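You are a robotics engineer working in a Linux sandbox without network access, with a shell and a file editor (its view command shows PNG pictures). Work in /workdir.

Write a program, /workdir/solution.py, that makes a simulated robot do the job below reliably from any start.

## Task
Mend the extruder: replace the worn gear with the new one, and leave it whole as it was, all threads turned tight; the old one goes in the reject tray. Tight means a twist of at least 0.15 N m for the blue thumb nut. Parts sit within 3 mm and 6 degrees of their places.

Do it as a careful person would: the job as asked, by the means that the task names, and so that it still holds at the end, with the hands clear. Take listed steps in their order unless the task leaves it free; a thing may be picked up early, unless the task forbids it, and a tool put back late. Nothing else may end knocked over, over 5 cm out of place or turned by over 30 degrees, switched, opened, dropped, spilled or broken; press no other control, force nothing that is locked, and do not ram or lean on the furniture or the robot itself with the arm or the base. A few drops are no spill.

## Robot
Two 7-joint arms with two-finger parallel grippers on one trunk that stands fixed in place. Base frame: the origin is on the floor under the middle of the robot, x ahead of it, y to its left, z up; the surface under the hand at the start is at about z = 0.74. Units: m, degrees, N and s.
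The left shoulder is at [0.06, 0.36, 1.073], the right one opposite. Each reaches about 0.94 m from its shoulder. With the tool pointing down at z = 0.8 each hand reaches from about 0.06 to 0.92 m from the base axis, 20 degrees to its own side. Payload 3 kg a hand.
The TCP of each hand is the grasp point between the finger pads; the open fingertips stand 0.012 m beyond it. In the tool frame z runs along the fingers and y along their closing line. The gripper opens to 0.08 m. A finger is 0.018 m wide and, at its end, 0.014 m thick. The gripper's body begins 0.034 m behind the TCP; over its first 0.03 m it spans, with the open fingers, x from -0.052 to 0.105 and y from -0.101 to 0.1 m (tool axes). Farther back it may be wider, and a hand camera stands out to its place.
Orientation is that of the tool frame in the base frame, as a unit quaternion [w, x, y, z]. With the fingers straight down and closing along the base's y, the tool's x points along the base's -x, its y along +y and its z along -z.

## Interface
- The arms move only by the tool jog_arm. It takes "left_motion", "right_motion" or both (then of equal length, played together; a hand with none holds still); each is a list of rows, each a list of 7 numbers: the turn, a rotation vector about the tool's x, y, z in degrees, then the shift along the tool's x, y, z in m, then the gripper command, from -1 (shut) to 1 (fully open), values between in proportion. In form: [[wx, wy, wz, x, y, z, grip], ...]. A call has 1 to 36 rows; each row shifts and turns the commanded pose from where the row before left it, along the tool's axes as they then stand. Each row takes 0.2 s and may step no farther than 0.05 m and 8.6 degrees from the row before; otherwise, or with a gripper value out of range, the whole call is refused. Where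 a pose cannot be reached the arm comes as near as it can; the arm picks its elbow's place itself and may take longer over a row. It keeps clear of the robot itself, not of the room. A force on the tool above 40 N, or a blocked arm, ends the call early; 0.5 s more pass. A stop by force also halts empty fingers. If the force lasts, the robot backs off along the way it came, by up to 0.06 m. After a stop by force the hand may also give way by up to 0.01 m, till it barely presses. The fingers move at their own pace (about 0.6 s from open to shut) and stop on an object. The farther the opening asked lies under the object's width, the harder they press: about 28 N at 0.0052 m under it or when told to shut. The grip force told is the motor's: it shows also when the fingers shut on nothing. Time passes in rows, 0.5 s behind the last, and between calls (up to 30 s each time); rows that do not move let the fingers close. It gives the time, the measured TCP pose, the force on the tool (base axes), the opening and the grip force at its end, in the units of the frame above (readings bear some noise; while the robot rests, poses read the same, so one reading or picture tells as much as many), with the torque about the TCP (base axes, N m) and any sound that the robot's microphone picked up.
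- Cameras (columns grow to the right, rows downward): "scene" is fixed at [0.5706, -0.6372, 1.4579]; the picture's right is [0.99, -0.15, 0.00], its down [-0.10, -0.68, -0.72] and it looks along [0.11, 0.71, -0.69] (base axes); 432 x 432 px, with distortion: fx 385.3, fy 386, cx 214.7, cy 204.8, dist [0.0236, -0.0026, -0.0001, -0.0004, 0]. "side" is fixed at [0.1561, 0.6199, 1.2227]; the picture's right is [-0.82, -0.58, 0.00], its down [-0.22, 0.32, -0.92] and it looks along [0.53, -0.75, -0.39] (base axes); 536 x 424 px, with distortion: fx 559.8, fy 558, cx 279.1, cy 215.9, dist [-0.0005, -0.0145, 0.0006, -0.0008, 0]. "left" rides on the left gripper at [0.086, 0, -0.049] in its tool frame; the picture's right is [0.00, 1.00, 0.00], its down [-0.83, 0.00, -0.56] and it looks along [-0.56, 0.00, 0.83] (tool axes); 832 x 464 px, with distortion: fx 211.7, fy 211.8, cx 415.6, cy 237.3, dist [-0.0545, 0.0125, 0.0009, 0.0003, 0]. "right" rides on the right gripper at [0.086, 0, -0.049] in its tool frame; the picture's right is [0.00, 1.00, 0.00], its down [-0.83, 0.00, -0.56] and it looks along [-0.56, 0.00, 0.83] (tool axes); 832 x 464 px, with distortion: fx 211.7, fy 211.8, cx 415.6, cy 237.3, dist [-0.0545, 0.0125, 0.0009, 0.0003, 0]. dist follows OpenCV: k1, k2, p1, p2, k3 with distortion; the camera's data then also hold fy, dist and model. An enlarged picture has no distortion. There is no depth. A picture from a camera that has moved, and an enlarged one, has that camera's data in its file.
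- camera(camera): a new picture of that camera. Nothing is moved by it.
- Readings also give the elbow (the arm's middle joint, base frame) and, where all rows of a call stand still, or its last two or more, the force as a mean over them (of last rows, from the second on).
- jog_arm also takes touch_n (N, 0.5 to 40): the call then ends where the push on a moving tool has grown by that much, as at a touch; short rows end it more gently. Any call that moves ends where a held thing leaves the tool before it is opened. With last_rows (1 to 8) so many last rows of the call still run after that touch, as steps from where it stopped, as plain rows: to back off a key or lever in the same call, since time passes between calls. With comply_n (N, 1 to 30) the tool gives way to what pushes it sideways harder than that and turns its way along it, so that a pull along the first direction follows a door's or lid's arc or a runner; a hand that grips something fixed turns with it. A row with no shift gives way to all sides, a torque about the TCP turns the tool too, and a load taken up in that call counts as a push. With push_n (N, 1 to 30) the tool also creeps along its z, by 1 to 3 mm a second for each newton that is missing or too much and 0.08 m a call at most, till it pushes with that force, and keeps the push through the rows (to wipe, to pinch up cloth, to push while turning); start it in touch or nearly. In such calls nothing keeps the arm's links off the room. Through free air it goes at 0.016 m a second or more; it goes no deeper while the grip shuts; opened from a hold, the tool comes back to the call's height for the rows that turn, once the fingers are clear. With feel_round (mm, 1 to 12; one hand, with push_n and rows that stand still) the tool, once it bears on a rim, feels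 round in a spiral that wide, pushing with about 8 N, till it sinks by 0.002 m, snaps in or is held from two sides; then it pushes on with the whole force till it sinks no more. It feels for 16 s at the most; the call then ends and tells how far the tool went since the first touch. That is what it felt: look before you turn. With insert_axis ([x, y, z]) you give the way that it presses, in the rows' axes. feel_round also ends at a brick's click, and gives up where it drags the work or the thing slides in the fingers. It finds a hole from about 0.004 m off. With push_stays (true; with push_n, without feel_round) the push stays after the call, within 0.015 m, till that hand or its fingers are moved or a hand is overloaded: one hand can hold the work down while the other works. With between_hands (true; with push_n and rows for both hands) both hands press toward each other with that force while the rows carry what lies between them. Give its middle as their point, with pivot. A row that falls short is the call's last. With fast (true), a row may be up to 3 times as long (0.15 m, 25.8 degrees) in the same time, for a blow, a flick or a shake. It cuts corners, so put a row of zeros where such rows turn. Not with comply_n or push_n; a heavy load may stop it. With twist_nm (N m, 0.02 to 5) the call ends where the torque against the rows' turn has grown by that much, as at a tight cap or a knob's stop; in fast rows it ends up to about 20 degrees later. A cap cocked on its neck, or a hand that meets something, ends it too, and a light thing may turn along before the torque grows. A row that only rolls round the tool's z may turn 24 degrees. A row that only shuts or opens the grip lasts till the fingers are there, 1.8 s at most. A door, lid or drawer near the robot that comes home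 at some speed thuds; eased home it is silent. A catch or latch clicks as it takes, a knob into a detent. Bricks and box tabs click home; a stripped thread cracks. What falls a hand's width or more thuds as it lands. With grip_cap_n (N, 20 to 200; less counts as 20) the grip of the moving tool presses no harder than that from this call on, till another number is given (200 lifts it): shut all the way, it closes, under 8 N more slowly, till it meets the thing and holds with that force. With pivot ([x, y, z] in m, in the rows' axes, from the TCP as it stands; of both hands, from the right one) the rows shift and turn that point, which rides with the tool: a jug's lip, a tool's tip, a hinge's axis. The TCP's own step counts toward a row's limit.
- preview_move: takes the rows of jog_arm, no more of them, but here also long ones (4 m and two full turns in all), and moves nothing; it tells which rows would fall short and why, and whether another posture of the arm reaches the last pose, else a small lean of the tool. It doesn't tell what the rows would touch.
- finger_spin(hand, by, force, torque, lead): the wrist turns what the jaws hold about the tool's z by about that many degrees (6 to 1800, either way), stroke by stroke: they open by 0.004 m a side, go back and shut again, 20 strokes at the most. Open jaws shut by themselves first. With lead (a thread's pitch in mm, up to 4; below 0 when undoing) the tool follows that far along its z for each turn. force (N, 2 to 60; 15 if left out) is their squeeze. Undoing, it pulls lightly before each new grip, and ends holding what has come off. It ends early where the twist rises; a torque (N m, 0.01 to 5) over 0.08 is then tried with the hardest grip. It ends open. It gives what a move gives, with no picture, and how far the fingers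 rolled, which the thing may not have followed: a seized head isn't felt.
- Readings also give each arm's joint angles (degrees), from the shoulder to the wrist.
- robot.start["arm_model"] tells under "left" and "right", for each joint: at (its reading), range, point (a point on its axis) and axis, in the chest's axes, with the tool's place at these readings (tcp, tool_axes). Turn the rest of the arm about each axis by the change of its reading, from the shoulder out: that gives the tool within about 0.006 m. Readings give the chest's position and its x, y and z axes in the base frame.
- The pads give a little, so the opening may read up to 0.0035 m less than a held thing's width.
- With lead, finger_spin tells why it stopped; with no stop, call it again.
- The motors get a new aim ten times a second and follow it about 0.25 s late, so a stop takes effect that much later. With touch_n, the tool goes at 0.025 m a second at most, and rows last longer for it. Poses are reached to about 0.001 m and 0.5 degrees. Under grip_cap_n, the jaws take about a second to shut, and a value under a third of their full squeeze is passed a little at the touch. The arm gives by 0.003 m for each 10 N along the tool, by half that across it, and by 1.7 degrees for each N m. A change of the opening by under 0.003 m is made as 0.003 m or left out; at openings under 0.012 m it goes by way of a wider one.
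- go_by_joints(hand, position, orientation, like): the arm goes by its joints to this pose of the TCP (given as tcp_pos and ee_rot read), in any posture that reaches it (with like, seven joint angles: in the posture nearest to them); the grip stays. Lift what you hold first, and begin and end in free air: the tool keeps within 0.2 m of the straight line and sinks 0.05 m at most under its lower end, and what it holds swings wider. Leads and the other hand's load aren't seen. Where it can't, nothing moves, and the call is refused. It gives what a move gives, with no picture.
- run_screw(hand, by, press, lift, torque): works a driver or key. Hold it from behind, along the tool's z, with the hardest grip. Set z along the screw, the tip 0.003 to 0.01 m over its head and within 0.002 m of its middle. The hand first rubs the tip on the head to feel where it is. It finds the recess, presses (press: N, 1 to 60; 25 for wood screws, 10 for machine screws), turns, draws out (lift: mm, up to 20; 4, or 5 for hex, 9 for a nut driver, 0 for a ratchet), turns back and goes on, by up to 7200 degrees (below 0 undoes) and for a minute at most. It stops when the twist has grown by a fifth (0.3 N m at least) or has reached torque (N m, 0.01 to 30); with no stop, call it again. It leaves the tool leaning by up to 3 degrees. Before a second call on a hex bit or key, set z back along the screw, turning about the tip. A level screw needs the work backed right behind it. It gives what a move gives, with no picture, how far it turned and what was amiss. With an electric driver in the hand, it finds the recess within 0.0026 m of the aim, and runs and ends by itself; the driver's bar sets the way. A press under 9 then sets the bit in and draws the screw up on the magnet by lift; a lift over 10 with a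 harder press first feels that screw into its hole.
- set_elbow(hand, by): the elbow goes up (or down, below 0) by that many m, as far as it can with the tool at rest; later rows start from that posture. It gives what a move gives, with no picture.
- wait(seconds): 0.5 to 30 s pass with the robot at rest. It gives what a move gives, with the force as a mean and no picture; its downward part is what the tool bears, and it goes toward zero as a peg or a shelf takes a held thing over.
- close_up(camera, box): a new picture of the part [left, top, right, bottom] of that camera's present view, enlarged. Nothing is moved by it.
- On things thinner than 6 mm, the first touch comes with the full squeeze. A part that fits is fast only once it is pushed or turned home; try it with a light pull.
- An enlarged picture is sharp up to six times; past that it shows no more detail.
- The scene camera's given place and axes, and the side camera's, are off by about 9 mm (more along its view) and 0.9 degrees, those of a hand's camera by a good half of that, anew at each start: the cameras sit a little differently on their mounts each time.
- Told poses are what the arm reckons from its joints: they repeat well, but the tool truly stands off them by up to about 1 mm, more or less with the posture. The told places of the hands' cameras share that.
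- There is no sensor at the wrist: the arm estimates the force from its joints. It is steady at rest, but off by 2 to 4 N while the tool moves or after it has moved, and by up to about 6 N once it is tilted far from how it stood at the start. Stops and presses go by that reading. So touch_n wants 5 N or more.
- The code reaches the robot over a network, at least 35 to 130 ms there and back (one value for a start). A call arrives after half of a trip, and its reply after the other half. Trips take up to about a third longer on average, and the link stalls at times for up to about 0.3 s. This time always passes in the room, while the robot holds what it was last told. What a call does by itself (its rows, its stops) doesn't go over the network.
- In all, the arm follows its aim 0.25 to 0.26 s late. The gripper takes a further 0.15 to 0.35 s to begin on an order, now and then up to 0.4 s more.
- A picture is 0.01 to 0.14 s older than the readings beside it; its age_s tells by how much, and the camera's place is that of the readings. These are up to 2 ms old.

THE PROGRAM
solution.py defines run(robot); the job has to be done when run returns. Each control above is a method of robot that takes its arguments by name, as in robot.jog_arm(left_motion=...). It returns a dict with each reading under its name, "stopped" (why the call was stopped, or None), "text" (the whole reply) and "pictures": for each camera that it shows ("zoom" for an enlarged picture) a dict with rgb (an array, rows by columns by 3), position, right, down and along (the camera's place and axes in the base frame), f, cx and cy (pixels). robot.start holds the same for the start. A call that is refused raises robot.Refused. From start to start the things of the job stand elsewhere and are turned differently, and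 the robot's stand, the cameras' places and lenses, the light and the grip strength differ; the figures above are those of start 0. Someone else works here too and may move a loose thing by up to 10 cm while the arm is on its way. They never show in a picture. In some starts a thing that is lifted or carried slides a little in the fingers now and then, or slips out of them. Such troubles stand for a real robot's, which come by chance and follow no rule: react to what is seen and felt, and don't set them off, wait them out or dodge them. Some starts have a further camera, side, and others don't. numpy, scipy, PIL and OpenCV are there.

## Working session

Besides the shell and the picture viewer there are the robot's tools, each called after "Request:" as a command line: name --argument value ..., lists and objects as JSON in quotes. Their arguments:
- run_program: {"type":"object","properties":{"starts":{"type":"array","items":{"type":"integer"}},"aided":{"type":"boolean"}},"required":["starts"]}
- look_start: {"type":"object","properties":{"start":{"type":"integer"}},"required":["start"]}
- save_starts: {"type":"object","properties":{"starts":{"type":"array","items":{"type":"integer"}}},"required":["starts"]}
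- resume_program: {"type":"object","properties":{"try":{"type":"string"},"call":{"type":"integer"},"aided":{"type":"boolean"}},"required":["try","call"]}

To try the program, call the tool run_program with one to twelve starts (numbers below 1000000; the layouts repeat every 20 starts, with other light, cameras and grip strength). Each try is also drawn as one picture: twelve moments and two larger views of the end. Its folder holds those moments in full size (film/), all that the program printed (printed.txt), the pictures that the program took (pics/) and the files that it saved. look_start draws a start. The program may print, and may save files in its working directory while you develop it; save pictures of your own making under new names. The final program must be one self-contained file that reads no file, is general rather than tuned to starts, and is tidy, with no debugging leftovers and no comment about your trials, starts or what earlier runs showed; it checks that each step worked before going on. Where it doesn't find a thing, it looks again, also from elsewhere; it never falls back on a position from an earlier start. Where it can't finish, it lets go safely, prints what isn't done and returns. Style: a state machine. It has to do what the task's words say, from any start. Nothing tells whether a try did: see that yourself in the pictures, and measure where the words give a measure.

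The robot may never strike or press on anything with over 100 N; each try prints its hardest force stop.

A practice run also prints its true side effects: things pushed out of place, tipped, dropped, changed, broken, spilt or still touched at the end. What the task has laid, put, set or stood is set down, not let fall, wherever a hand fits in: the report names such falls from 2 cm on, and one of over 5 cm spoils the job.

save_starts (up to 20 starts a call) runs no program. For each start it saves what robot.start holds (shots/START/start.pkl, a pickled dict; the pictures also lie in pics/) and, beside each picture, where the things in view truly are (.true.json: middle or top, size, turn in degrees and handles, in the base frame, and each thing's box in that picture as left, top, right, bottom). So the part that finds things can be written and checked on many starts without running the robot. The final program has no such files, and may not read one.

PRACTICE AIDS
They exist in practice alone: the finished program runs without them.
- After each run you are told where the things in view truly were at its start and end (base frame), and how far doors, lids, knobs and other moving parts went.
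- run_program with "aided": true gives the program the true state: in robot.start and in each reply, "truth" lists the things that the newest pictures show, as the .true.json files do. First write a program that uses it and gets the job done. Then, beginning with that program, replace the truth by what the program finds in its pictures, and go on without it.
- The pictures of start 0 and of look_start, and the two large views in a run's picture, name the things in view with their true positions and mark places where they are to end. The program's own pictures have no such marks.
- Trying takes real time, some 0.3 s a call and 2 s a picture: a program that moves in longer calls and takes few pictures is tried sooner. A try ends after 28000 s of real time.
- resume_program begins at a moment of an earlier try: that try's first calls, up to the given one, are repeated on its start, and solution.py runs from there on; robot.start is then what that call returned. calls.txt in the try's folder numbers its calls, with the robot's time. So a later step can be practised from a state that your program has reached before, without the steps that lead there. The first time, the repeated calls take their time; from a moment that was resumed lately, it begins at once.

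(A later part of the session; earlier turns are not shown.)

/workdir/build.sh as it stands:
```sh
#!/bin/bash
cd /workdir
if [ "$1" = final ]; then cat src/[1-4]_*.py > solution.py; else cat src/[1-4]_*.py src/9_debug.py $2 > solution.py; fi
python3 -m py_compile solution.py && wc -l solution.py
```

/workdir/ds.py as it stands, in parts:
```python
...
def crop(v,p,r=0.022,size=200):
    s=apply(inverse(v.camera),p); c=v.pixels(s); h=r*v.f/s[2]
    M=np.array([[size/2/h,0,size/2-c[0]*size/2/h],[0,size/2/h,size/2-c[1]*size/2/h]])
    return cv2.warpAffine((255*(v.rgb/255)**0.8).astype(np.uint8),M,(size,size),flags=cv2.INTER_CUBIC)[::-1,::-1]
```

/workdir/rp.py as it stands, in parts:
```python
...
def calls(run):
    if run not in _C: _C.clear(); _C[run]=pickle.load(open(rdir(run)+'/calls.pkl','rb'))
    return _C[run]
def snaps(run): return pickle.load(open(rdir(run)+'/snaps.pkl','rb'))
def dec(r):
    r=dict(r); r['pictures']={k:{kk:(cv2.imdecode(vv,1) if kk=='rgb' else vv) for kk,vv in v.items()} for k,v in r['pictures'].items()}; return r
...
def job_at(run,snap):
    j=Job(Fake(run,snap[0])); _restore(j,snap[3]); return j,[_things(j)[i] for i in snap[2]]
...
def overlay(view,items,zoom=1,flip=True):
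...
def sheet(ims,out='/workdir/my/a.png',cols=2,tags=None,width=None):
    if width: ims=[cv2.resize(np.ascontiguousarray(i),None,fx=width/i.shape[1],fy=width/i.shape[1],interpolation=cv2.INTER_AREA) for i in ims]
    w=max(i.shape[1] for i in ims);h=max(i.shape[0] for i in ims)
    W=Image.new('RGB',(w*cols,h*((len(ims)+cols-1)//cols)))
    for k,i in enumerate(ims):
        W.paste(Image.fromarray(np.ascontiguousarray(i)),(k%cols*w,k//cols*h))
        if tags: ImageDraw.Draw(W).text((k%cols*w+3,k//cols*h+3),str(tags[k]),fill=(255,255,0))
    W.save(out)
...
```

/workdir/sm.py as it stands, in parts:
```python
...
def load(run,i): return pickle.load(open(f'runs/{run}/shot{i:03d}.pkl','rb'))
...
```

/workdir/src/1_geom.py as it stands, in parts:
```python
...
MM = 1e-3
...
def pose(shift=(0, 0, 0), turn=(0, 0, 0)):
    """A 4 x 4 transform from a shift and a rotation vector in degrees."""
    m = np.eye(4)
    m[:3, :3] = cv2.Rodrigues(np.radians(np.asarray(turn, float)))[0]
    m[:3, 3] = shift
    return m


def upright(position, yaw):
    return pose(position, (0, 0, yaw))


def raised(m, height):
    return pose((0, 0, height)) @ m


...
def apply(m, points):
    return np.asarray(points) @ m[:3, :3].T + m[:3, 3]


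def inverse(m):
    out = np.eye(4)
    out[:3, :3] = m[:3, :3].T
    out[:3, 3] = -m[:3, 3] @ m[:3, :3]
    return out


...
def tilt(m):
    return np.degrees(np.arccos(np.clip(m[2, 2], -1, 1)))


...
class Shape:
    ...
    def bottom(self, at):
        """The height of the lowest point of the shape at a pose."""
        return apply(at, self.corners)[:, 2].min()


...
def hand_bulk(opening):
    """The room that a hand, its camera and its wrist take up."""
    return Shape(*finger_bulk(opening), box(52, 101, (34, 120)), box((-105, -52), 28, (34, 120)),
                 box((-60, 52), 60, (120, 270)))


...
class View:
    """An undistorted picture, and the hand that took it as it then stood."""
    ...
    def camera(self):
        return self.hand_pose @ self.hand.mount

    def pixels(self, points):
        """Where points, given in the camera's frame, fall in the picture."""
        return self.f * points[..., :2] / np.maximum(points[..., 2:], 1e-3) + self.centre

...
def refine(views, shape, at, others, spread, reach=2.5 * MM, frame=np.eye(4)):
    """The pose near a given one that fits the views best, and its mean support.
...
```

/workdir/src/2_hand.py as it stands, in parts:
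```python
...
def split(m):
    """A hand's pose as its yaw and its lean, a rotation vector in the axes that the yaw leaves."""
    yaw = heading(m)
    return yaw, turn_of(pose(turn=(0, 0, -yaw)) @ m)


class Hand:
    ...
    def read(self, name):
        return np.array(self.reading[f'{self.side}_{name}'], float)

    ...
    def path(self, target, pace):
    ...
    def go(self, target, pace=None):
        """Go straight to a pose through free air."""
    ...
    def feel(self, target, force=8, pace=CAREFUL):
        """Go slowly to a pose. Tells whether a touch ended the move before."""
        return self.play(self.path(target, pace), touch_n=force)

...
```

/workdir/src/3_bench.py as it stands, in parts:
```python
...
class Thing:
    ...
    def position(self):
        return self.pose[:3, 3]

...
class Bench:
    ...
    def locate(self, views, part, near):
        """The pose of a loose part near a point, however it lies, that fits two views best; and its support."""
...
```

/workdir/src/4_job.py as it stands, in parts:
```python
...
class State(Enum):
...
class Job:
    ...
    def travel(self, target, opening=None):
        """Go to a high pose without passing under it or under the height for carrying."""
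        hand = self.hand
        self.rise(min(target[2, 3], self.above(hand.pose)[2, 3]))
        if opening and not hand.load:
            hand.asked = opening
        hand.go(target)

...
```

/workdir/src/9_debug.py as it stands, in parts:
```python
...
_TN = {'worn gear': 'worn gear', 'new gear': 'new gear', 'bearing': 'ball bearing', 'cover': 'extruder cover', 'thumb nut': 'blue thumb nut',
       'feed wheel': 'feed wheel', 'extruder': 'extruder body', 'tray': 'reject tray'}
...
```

```bash
cd /workdir && cat > src/x_probe.py <<'E'


# ======== the hand's true bulk, by touch
def _probe(self):
    hand, bench = self.hand, self.bench
    E = bench.extruder.position
    n = int(round(self.robot.start['left_tcp_pos'][0] * 1e4))
    def touch(rel, turn, yaw=-90, pic=False):
        high = upright(E + [*rel, 0.2], yaw)
        self.travel(high, 0.038)
        at = high @ pose(turn=turn)
        try:
            hand.go(at)
            hand.feel(raised(at, bench.level + 0.035 - hand_bulk(0.038).bottom(at)), 8)
            hit = hand.feel(raised(at, bench.level - 0.005 - at[2, 3]), 6, hand.CREEP)
            print(turn, hit, 'TCP over board %.1f' % ((hand.position[2] - 0.748) * 1e3), 'lean', np.round(split(hand.pose)[1], 1), 'j', hand.read('joint angles').round())
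            if pic: self.robot.camera(camera='scene')
            hand.go(at)
        except Mishap as m: print(turn, m)
        hand.go(high)
    for l in (0, 25, 35, 44, 50, 56, 64, 72): touch((-0.11, 0.35), (0, l, 0), pic=l in (44, 64))
    for l in (-24, -30, -38, -50): touch((-0.1, 0.14), (0, l, 0))
    for r in (25, 35, -25, -35): touch((0.0, 0.33), (r, 0, 0))
    for yaw in (-180, -90, 0):
        self.travel(upright((0.5, -0.2, 1.05), yaw), 0.038)
        p = self.robot.camera(camera='scene')['pictures']['scene']
        d = hand.position + [0, 0, 0.08] - p['position']; u, v = p['f'] * (d @ p['right']) / (d @ p['along']) + p['cx'], p['f'] * (d @ p['down']) / (d @ p['along']) + p['cy']
        self.robot.close_up(camera='scene', box=[int(max(0, u - 110)), int(max(0, v - 110)), int(min(431, u + 110)), int(min(431, v + 110))])
    return State.END
Job.next = _probe
E
./build.sh x src/x_probe.py; grep -h "new gear middle" /dev/null; python3 - <<'E'
import json,glob
for s in range(20):
    f=glob.glob(f'/workdir/shots/{s}/pics/*scene.true.json')
    if not f: continue
    T=json.load(open(f[0])); T=T if isinstance(T,list) else T.get('things',T)
    g={t['name']:t for t in T}
    if 'new gear' in g: print(s,[round(a-b,3) for a,b in zip(g['new gear']['centre'],g['extruder cover']['centre'])][:2],g['extruder cover']['centre'][:2],end=' | ')
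E
```

```text
1791 solution.py
0 [0.008, 0.276] [0.685, 0.0] | 1 [0.037, 0.203] [0.585, 0.05] | 2 [0.01, 0.234] [0.635, -0.05] | 3 [0.032, 0.199] [0.535, 0.0] | 4 [-0.051, 0.159] [0.485, 0.1] | 5 [-0.095, 0.184] [0.685, 0.1] | 6 [0.002, 0.217] [0.635, 0.05] | 7 [-0.106, 0.257] [0.685, 0.05] | 8 [-0.015, 0.243] [0.485, 0.1] | 9 [0.011, 0.189] [0.535, 0.15] | 10 [0.036, 0.184] [0.585, 0.15] | 11 [-0.046, 0.195] [0.585, 0.1] | 12 [0.037, 0.179] [0.635, 0.0] | 13 [0.029, 0.242] [0.635, 0.15] | 14 [-0.024, 0.264] [0.685, 0.0] | 15 [0.056, 0.171] [0.585, 0.0] | 16 [-0.023, 0.207] [0.485, 0.1] | 17 [0.062, 0.157] [0.635, 0.0] | 18 [-0.039, 0.22] [0.635, 0.15] | 19 [-0.041, 0.19] [0.635, 0.15] | 
```

Request:
run_program --starts '[17]' --aided true

```text
start 17: the program ran to its end; ended at 355 s after 127 calls; force stops 0; side effects: none; picture: runs/018_start17/film.png
truly, at the start (base frame, m): new gear middle [0.697, 0.157, 0.756], turned 5.0 degrees; extruder cover middle [0.635, 0.0, 0.83], turned -90.0 degrees; blue thumb nut middle [0.635, 0.046, 0.841], turned -90.0 degrees; blue thumb nut middle [0.635, -0.046, 0.841], turned -90.0 degrees; feed wheel middle [0.635, 0.0, 0.848], turned -90.0 degrees; worn gear middle [0.635, 0.0, 0.81], turned -90.0 degrees; scrap top [0.565, -0.24, 0.752], turned -90.0 degrees; reject tray middle [0.565, -0.24, 0.76], turned -90.0 degrees; extruder body middle [0.635, 0.0, 0.799], turned -90.0 degrees; extruder parts board middle [0.635, 0.0, 0.748], turned -90.0 degrees
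truly, at the end (base frame, m): new gear middle [0.697, 0.157, 0.756], turned 5.0 degrees; extruder cover middle [0.635, 0.0, 0.83], turned -90.0 degrees; blue thumb nut middle [0.635, 0.046, 0.841], turned -90.0 degrees; blue thumb nut middle [0.635, -0.046, 0.841], turned -90.0 degrees; feed wheel middle [0.635, 0.0, 0.848], turned -90.0 degrees; worn gear middle [0.635, 0.0, 0.81], turned -90.0 degrees; scrap top [0.565, -0.24, 0.752], turned -90.0 degrees; reject tray middle [0.565, -0.24, 0.76], turned -90.0 degrees; extruder body middle [0.635, 0.0, 0.799], turned -90.0 degrees; extruder parts board middle [0.635, 0.0, 0.748], turned -90.0 degrees
(0, 0, 0) True TCP over board 12.1 lean [ 0.2 -0.  -0. ] j [ -7.  26.   6. 141. -11.  13. -81.]
(0, 25, 0) True TCP over board 14.6 lean [ 0.3 25.1 -0. ] j [ -6.  27.  11. 134. -59.  35. -33.]
(0, 35, 0) True TCP over board 14.9 lean [-0.2 35.  -0. ] j [ -6.  30.  14. 132. -64.  48. -26.]
(0, 44, 0) True TCP over board 14.9 lean [-0.1 43.9 -0. ] j [ -3.  32.  16. 129. -67.  58. -22.]
(0, 50, 0) True TCP over board 14.4 lean [-0.1 49.8  0. ] j [ -2.  35.  17. 126. -68.  65. -19.]
(0, 56, 0) True TCP over board 17.9 lean [ 0.2 56.1 -0. ] j [  0.  37.  17. 125. -70.  72. -17.]
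(0, 64, 0) True TCP over board 26.4 lean [-0.4 63.6 -0. ] j [  2.  39.  18. 122. -70.  80. -16.]
(0, 72, 0) True TCP over board 35.1 lean [-0.3 71.8 -0. ] j [  5.  42.  18. 119. -71.  89. -15.]
(0, -24, 0) True TCP over board 14.3 lean [  0.  -24.1  -0. ] j [  -7.   34.   29.  132.   37.   12. -109.]
(0, -30, 0) True TCP over board 14.7 lean [  0.2 -30.    0. ] j [ -10.   36.   32.  131.   50.   14. -123.]
(0, -38, 0) True TCP over board 19.6 lean [  0.2 -37.9  -0. ] j [ -12.   35.   32.  130.   64.   21. -138.]
(0, -50, 0) True TCP over board 40.7 lean [ -0.1 -49.7   0. ] j [ -14.   33.   29.  130.   75.   35. -148.]
(25, 0, 0) True TCP over board 25.0 lean [25.1 -0.1  0. ] j [ 10.  36. -11. 131. -26. -14. -61.]
(35, 0, 0) True TCP over board 29.0 lean [35.2 -0.   0. ] j [ 30.  45. -34. 132. -31. -32. -46.]
(-25, 0, 0) True TCP over board 24.6 lean [-24.7  -0.2   0. ] j [-16.  46.  22.  97. -16.  65. -78.]
(-35, 0, 0) True TCP over board 28.7 lean [-35.    0.3   0. ] j [-13.  52.  20.  85. -14.  81. -79.]
```

```bash
cd /workdir && ls runs/018_start17/pics | tail -12 && python3 - <<'E'
from PIL import Image
import glob
fs=[f for f in sorted(glob.glob('/workdir/runs/018_start17/pics/*.png'))][-8:]
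fs=[f for f in fs if 'zoom' in f][-3:]+[f for f in sorted(glob.glob('/workdir/runs/018_start17/pics/*scene.png'))][1:3]
W=Image.new('RGB',(1350,900))
for k,f in enumerate(fs): W.paste(Image.open(f).convert('RGB').resize((450,450),Image.LANCZOS),(k%3*450,k//3*450))
W.save('my/a.png')
E
```

```text
151_scene.json
151_scene.png
152_zoom.json
152_zoom.png
154_scene.json
154_scene.png
155_zoom.json
155_zoom.png
157_scene.json
157_scene.png
158_zoom.json
158_zoom.png
```

View /workdir/my/a.png

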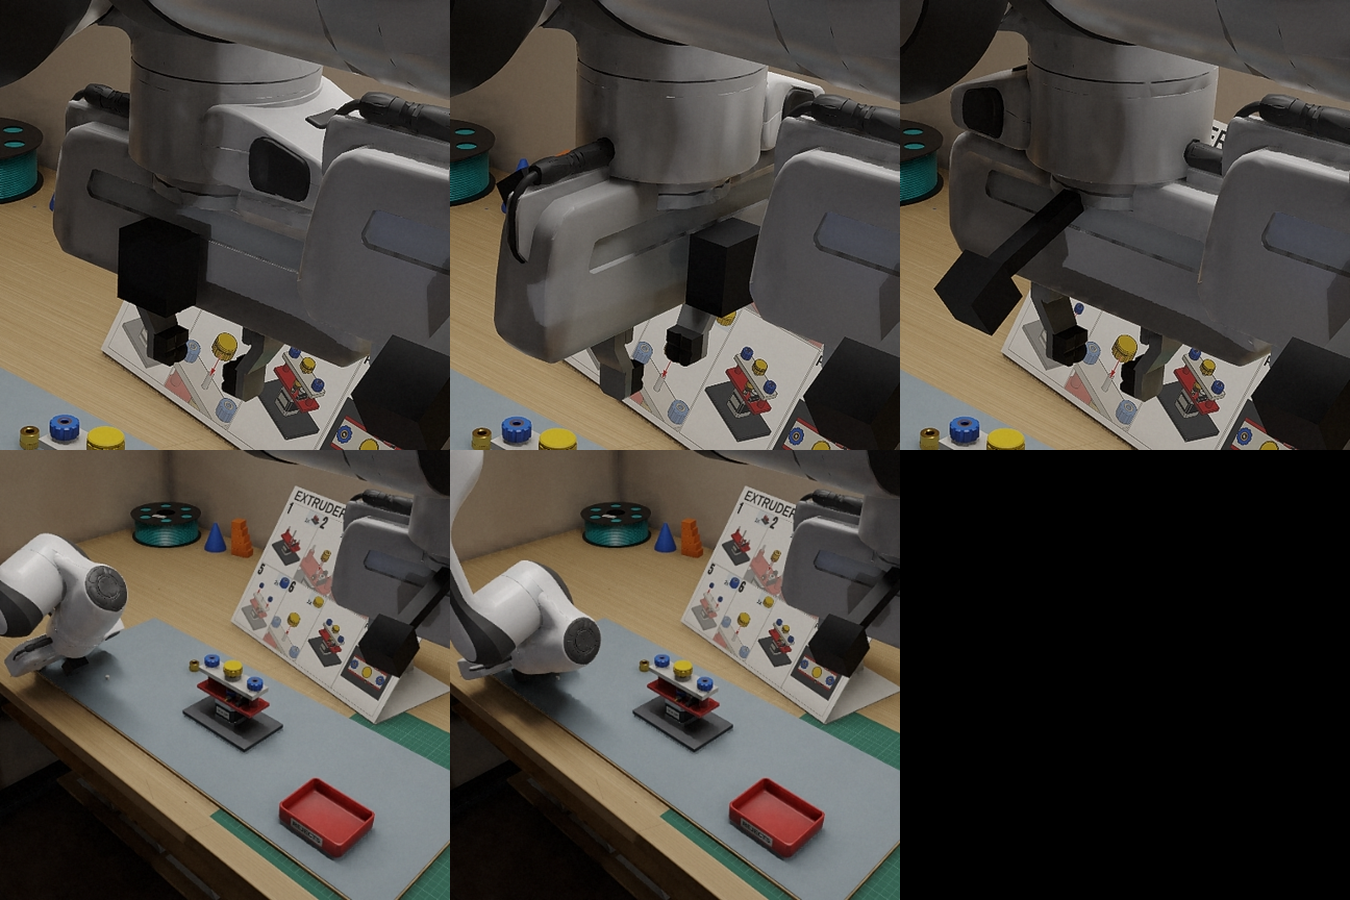

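```bash
cd /workdir && cat > v7.py <<'E'
# replay every size_up of some runs through the current locator
from rp import *
from rp import _TN
from ds import crop
import rp,sys; rp.adjust=rp._adjust
def cases(pattern):
    for d in sorted(glob.glob('runs/'+pattern)):
        run=os.path.basename(d); L=calls(run)
        for s in snaps(run):
            if s[1]!='size_up': continue
            j,(part,)=job_at(run,s); V=[]; truth=[]; pts=[]
            for n in range(s[0]+1,min(s[0]+9,len(L))):
                r=L[n][2]
                if L[n][0]=='close_up': V.append(View(dec(r)['pictures']['zoom'],j.hand)); pts.append(j.hand.pose); truth+=r.get('truth',[])
                elif 'left_tcp_pos' in r: j.hand.reading=r
                if len(V)==2: break
            if len(V)<2: continue
            # the guess: where the first zoom's centre ray meets the level
            v=V[0]; ray=v.camera[:3,:3]@np.array([*((v.size/2-v.centre)/v.f),1]); eye=v.camera[:3,3]
            g=apply(pts[0],[-0.06,0,0]); g[2]=j.bench.level+part.height/2
            c=eye+ray*(g[2]-eye[2])/ray[2]
            if np.linalg.norm(c-g)>0.012: g=c
            T=[t for t in truth if t['name']==_TN[part.name] and np.linalg.norm((np.array(t['centre'])-g)[:2])<0.02]
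            T=[t for t in T if not any(o.known and o is not part and np.linalg.norm(o.position-t['centre'])<0.004 for o in j.bench.parts)]
            yield run,s[0],j,part,V,g,(min(T,key=lambda t:np.linalg.norm(np.array(t['centre'])-g)) if T else None)
if __name__=='__main__':
    ims=[];tags=[];good=[];false=[]
    for run,n,j,part,V,g,t in cases(sys.argv[1]):
        at,s=j.bench.locate(V,part,g)
        if t:
            tt=min(t['tilt'],180-t['tilt']) if part.flat else t['tilt']; e=(at[:3,3]-t['centre'])*1e3
            bad=abs(tilt(at)-tt)>6 or np.linalg.norm(e)>2.5 or s<0.75; good.append(s)
        else: bad=s>0.55; tt=e=None; false.append(s)
        if bad:
            print(run[4:],n,part.name,'true tilt',tt,'tilt %.0f'%tilt(at),'err',e,'s %.2f'%s,(at[:3,3]-j.bench.extruder.position),flush=True)
            if not tags or np.linalg.norm(g-last)>0.005: ims+=[crop(v,at[:3,3],0.035,200) for v in V]; tags+=[f'{run[9:]} {n} {part.name}']*2; last=g
    print('true',len(good),np.sort(good)[:8],'false',len(false),np.sort(false)[-8:])
    if ims: sheet(ims[:36],cols=6,tags=tags,out=sys.argv[2])
E
export OMP_NUM_THREADS=1 OPENBLAS_NUM_THREADS=1; (python3 v7.py '017_start1*' my/a.png > /tmp/a0 2>&1 &  python3 v7.py '017_start[2-9]' my/b.png > /tmp/a1 2>&1; wait); cat /tmp/a0 /tmp/a1 | cut -c1-140
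```

```text
start1 12 new gear true tilt 0 tilt 0 err [-0.05 -0.24  0.12] s 0.71 [0.04 0.2  0.01]
start1 93 feed wheel true tilt 0 tilt 0 err [-0.53 -0.23  0.04] s 0.75 [-0.    0.25  0.01]
start1 504 thumb nut true tilt 0 tilt 0 err [-0.04 -0.56 -0.05] s 0.66 [-0.03  0.22  0.01]
start1 663 feed wheel true tilt 0 tilt 10 err [ 0.11 -0.05 -0.42] s 0.67 [0.01 0.29 0.01]
start10 220 thumb nut true tilt 90 tilt 90 err [ 0.76 -0.17  0.41] s 0.72 [-0.09  0.24  0.01]
start10 234 thumb nut true tilt 90 tilt 90 err [ 0.35 -0.08  0.35] s 0.70 [-0.09  0.24  0.01]
start10 251 thumb nut true tilt 90 tilt 90 err [ 0.43 -0.32  0.28] s 0.72 [-0.09  0.24  0.01]
start10 267 thumb nut true tilt 90 tilt 90 err [ 0.7  -0.08  0.16] s 0.74 [-0.09  0.24  0.01]
start10 284 thumb nut true tilt 90 tilt 90 err [ 0.65 -0.25  0.46] s 0.72 [-0.09  0.24  0.01]
start10 298 thumb nut true tilt 90 tilt 90 err [ 0.81 -0.45  0.41] s 0.75 [-0.09  0.24  0.01]
start10 315 thumb nut true tilt 90 tilt 90 err [0.68 0.43 2.07] s 0.68 [-0.09  0.24  0.01]
start11 232 worn gear true tilt 90 tilt 90 err [-0.33  0.29  0.58] s 0.72 [ 0.02 -0.3   0.01]
start13 196 bearing true tilt 38 tilt 0 err [-0.19 -0.43 -5.79] s 0.00 [0.02 0.08 0.  ]
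start13 275 bearing true tilt 38 tilt 0 err [-0.24 -0.02 -5.38] s 0.00 [0.02 0.08 0.  ]
start13 316 bearing true tilt 38 tilt 0 err [ 0.17 -0.41 -5.79] s 0.00 [0.02 0.08 0.  ]
start13 326 bearing true tilt 38 tilt 0 err [ 0.31 -0.39 -5.55] s 0.00 [0.02 0.08 0.  ]
start13 348 bearing true tilt 38 tilt 0 err [ 0.07 -0.78 -5.74] s 0.00 [0.02 0.08 0.  ]
start13 362 bearing true tilt 38 tilt 0 err [-0.29  0.08 -5.39] s 0.00 [0.02 0.08 0.  ]
start15 198 thumb nut true tilt 39 tilt 39 err [ 0.11 -0.08  0.81] s 0.00 [-0.    0.27  0.01]
start15 208 thumb nut true tilt 39 tilt 38 err [ 0.12 -0.35  0.31] s 0.00 [-0.    0.27  0.01]
start15 218 thumb nut true tilt 39 tilt 39 err [ 0.06 -0.49  0.34] s 0.00 [-0.    0.27  0.01]
start15 226 thumb nut true tilt None tilt 93 err None s 0.60 [-0.14  0.32  0.04]
start15 232 thumb nut true tilt 39 tilt 39 err [ 0.36 -0.19  0.64] s 0.00 [-0.    0.27  0.01]
start15 238 thumb nut true tilt 39 tilt 39 err [-0.01 -0.06  0.67] s 0.00 [-0.    0.27  0.01]
start15 250 thumb nut true tilt None tilt 20 err None s 0.61 [0.21 0.1  0.01]
start15 284 thumb nut true tilt None tilt 91 err None s 0.63 [-0.15 -0.13 -0.  ]
start15 296 thumb nut true tilt None tilt 90 err None s 0.66 [-0.14 -0.12  0.  ]
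start15 301 thumb nut true tilt None tilt 91 err None s 0.59 [-0.15 -0.13 -0.  ]
start15 310 thumb nut true tilt None tilt 93 err None s 0.59 [-0.14 -0.01 -0.02]
start15 329 thumb nut true tilt None tilt 90 err None s 0.58 [-0.15 -0.13  0.  ]
start15 344 thumb nut true tilt 39 tilt 39 err [-0.06  0.26  0.99] s 0.00 [-0.    0.27  0.01]
start15 352 thumb nut true tilt 39 tilt 39 err [0.42 0.33 0.91] s 0.00 [-0.    0.27  0.01]
start15 365 thumb nut true tilt None tilt 20 err None s 0.62 [0.21 0.1  0.01]
start15 380 thumb nut true tilt None tilt 20 err None s 0.63 [0.21 0.09 0.01]
start15 398 thumb nut true tilt None tilt 19 err None s 0.61 [0.21 0.09 0.01]
start15 409 thumb nut true tilt None tilt 16 err None s 0.58 [0.23 0.1  0.02]
start15 427 thumb nut true tilt None tilt 16 err None s 0.62 [0.23 0.1  0.02]
start15 442 thumb nut true tilt None tilt 13 err None s 0.65 [0.25 0.1  0.01]
start15 458 thumb nut true tilt None tilt 13 err None s 0.66 [0.25 0.1  0.01]
start15 471 thumb nut true tilt None tilt 12 err None s 0.64 [0.25 0.1  0.01]
start15 488 thumb nut true tilt None tilt 12 err None s 0.65 [0.26 0.1  0.01]
start17 274 thumb nut true tilt None tilt 94 err None s 0.61 [-0.14  0.36  0.  ]
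start17 278 thumb nut true tilt None tilt 93 err None s 0.60 [-0.14  0.25 -0.02]
start17 284 thumb nut true tilt None tilt 92 err None s 0.64 [-0.14  0.36  0.  ]
start17 296 thumb nut true tilt None tilt 90 err None s 0.57 [-0.14  0.27  0.01]
start17 306 thumb nut true tilt None tilt 90 err None s 0.62 [-0.15  0.33  0.  ]
start17 322 thumb nut true tilt None tilt 90 err None s 0.55 [-0.14  0.36  0.01]
start17 326 thumb nut true tilt None tilt 90 err None s 0.62 [-0.15  0.32  0.  ]
start17 338 thumb nut true tilt None tilt 92 err None s 0.64 [-0.14  0.36  0.  ]
start17 342 thumb nut true tilt None tilt 90 err None s 0.68 [-0.15  0.31  0.  ]
start17 354 thumb nut true tilt None tilt 92 err None s 0.64 [-0.14  0.36  0.01]
start17 366 thumb nut true tilt None tilt 90 err None s 0.67 [-0.15  0.25  0.  ]
start17 372 thumb nut true tilt None tilt 93 err None s 0.57 [-0.14  0.36 -0.01]
start17 376 thumb nut true tilt None tilt 90 err None s 0.68 [-0.15  0.31  0.  ]
start17 391 thumb nut true tilt None tilt 90 err None s 0.58 [-0.14  0.36  0.01]
start17 407 thumb nut true tilt None tilt 93 err None s 0.58 [-0.14  0.25 -0.02]
true 81 [0. 0. 0. 0. 0. 0. 0. 0.] false 73 [0.64 0.65 0.65 0.66 0.66 0.67 0.68 0.68]
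start2 213 thumb nut true tilt 0 tilt 90 err [  0.17 -11.14  -0.09] s 0.43 [-0.04  0.25  0.01]
start5 346 cover true tilt 27 tilt 28 err [ 0.09  0.34 -0.19] s 0.74 [-0.05  0.16  0.01]
start7 46 feed wheel true tilt 0 tilt 8 err [-0.2  -1.39 -0.56] s 0.77 [0.04 0.3  0.01]
start9 44 feed wheel true tilt 0 tilt 0 err [ 0.34  0.79 -0.34] s 0.68 [0.05 0.16 0.01]
start9 125 thumb nut true tilt 0 tilt 0 err [ 0.11 -0.09 -0.73] s 0.69 [0.02 0.32 0.01]
start9 203 thumb nut true tilt 0 tilt 0 err [ 0.34  0.14 -0.63] s 0.69 [-0.02  0.1   0.01]
start9 211 thumb nut true tilt 0 tilt 0 err [ 0.71  0.35 -0.39] s 0.68 [-0.02  0.1   0.01]
start9 255 cover true tilt 14 tilt 14 err [0.16 0.57 0.16] s 0.60 [0.01 0.28 0.01]
start9 269 cover true tilt 14 tilt 14 err [ 0.12  0.6  -0.25] s 0.66 [0.01 0.28 0.01]
start9 561 thumb nut true tilt 0 tilt 0 err [-0.5   0.09 -0.53] s 0.69 [-0.    0.32  0.01]
start9 786 feed wheel true tilt 90 tilt 90 err [  3.55  23.3  -77.64] s 0.11 [0.02 0.04 0.02]
start9 800 feed wheel true tilt 90 tilt 90 err [-10.91  20.2  -77.66] s 0.09 [0.   0.04 0.02]
start9 851 feed wheel true tilt 90 tilt 90 err [-13.74  12.22 -77.72] s 0.10 [-0.    0.03  0.02]
start9 892 feed wheel true tilt 28 tilt 33 err [ 0.08 -0.06  1.05] s 0.68 [-0.07  0.25  0.01]
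start9 917 feed wheel true tilt 0 tilt 8 err [ 0.21 -1.3  -1.42] s 0.75 [-0.02  0.27  0.01]
start9 934 feed wheel true tilt 0 tilt 0 err [ 0.33 -0.47 -0.79] s 0.71 [-0.02  0.27  0.01]
true 64 [0.09 0.1  0.11 0.43 0.6  0.66 0.68 0.68] false 65 [0.3  0.3  0.31 0.31 0.31 0.31 0.33 0.34]
```

View /workdir/my/a.png

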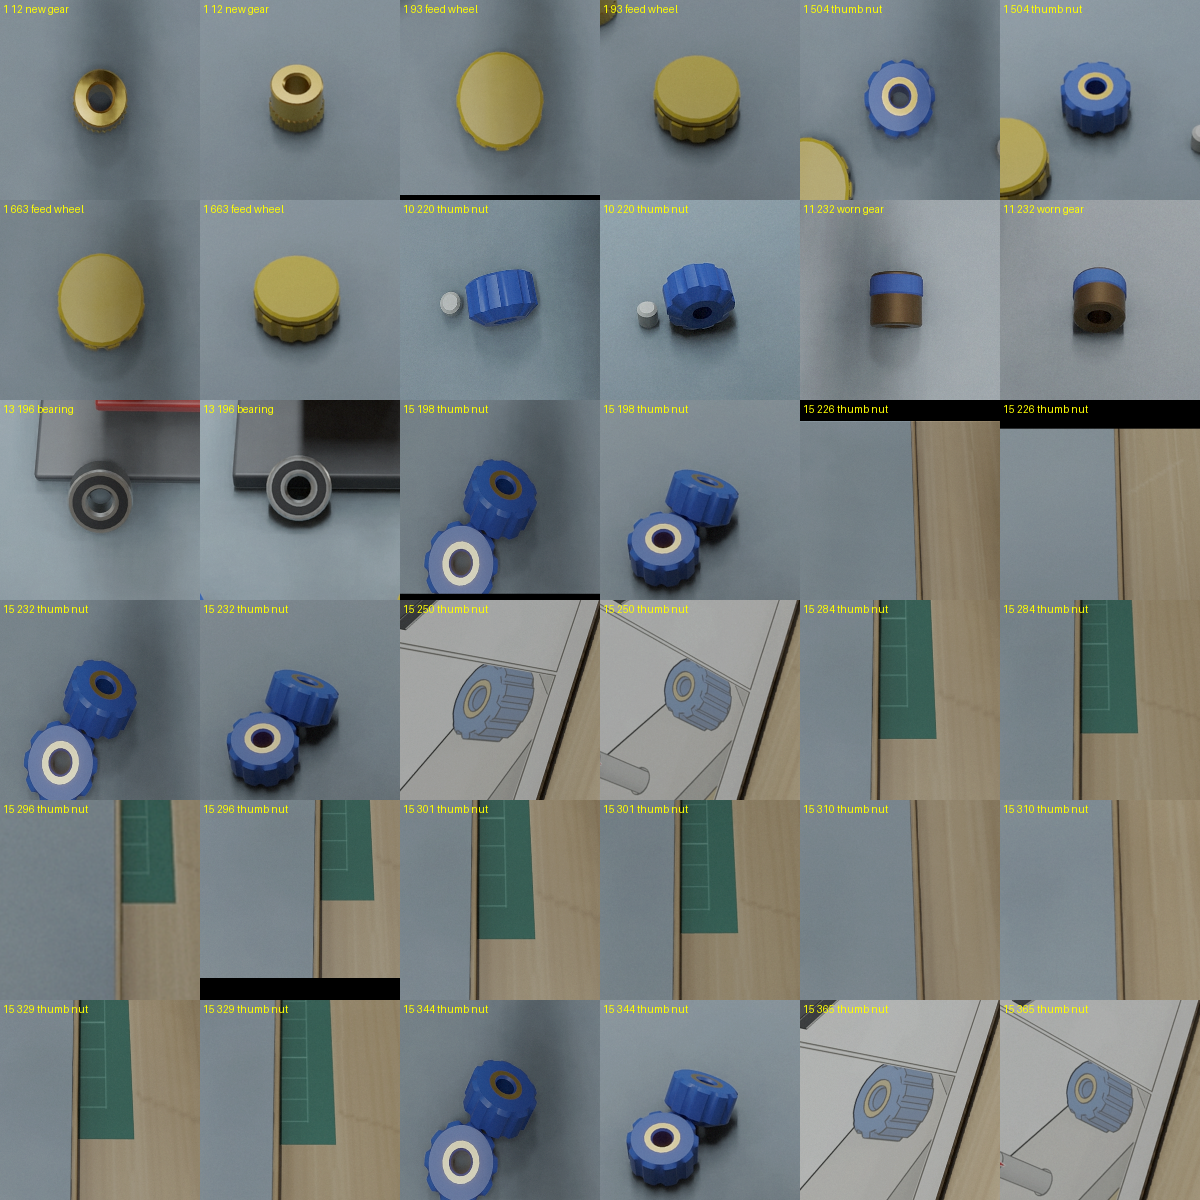

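View /workdir/my/b.png

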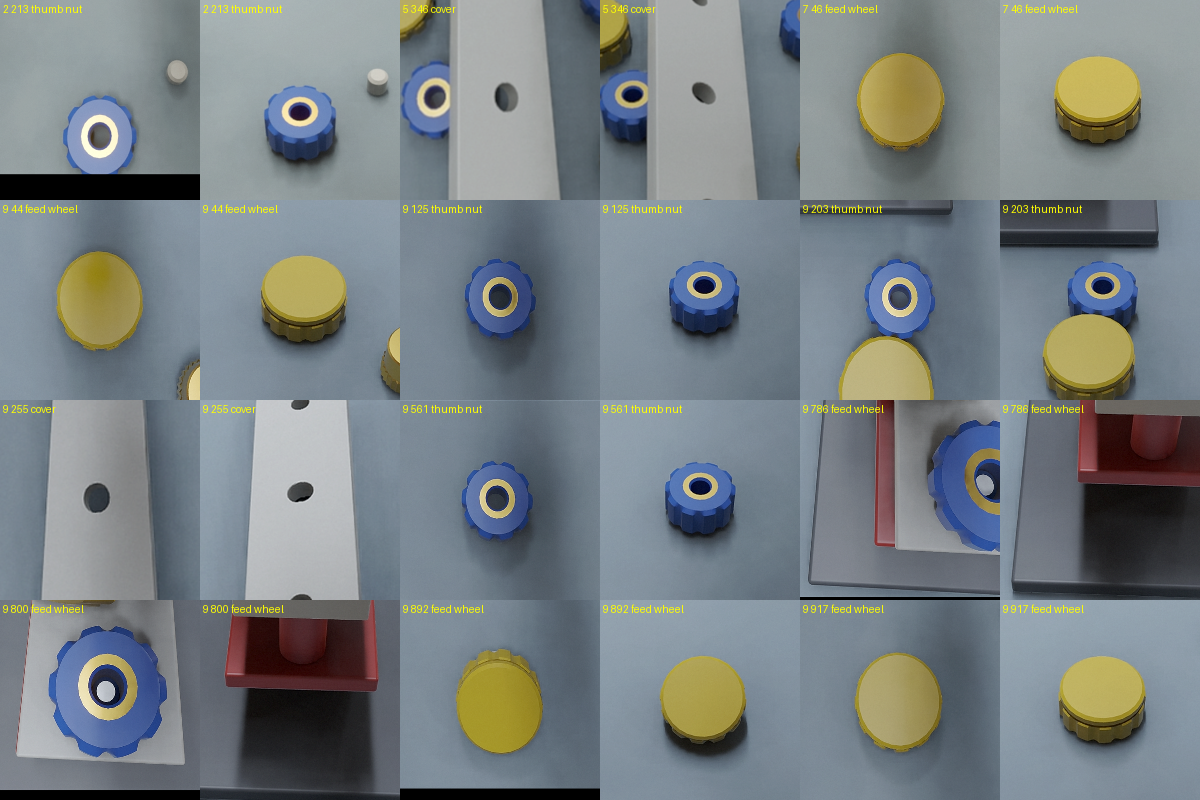

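```bash
cd /workdir && cat > v8.py <<'E'
from v7 import *
import rp
want={('017_start1',663),('017_start1',504),('017_start9',44),('017_start9',125),('017_start13',196),('017_start9',255)}
ims=[];tags=[]
for pat in sorted({w[0] for w in want}):
  for run,n,j,part,V,g,t in cases(pat):
    if (run,n) not in want: continue
    if t['tilt'] in (0,): at=pose(t['centre'])
    else: at,_=j.bench.locate(V,part,g)
    free=[3*MM]*3+[8]*3
    a1,s1=refine(V,part.shape,at,[],[3*MM]*3+[0]*3)
    print(run,n,part.name,t['tilt'],'each',[('%.2f'%refine([v],part.shape,at,[],[2*MM,2*MM,0.3*MM,0,0,0])[1],(refine([v],part.shape,at,[],[2*MM,2*MM,0.01*MM,0,0,0])[0][:2,3]-t['centre'][:2])*1e3) for v in V],'joint %.2f'%s1,(a1[:3,3]-t['centre'])*1e3,'level',j.bench.level)
    for v in V:
        o=overlay(v,[(part.shape,a1,[])],1,False); s=apply(inverse(v.camera),a1[:3,3]); c=v.pixels(s); h=(0.022 if part.round else 0.07)*v.f/s[2]; size=300
        ims.append(cv2.warpAffine(o,np.array([[size/2/h,0,size/2-c[0]*size/2/h],[0,size/2/h,size/2-c[1]*size/2/h]]),(size,size))[::-1,::-1]); tags.append(f'{run[9:]} {n}')
sheet(ims,cols=4,tags=tags)
E
python3 v8.py
```

```text
017_start1 504 thumb nut 0 each [('0.90', array([-0.09, -0.53])), ('0.98', array([ 1.3, -0.7]))] joint 0.65 [-0.04 -0.44  0.46] level 0.748264793776236
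017_start1 663 feed wheel 0 each [('0.93', array([-0.4 ,  0.36])), ('1.00', array([ 1.04, -0.2 ]))] joint 0.65 [-0.36  0.49  0.58] level 0.7483951897017669
017_start13 196 bearing 142 each [('0.66', array([-0.33, -0.45])), ('0.82', array([-0.08, -0.39]))] joint 0.71 [-0.1  -0.57 -6.03] level 0.7480221251898063
017_start9 44 feed wheel 0 each [('0.93', array([0.4, 0.8])), ('0.98', array([-1.17,  0.46]))] joint 0.67 [0.39 0.82 0.18] level 0.7474923801093946
017_start9 125 thumb nut 0 each [('0.91', array([ 0.12, -0.02])), ('0.97', array([-1.41, -0.09]))] joint 0.69 [0.14 0.01 0.22] level 0.7475978817531328
017_start9 255 cover 14 each [('0.87', array([0.34, 0.57])), ('0.74', array([-0.96,  0.41]))] joint 0.70 [0.16 0.57 0.16] level 0.7478248780545411
```

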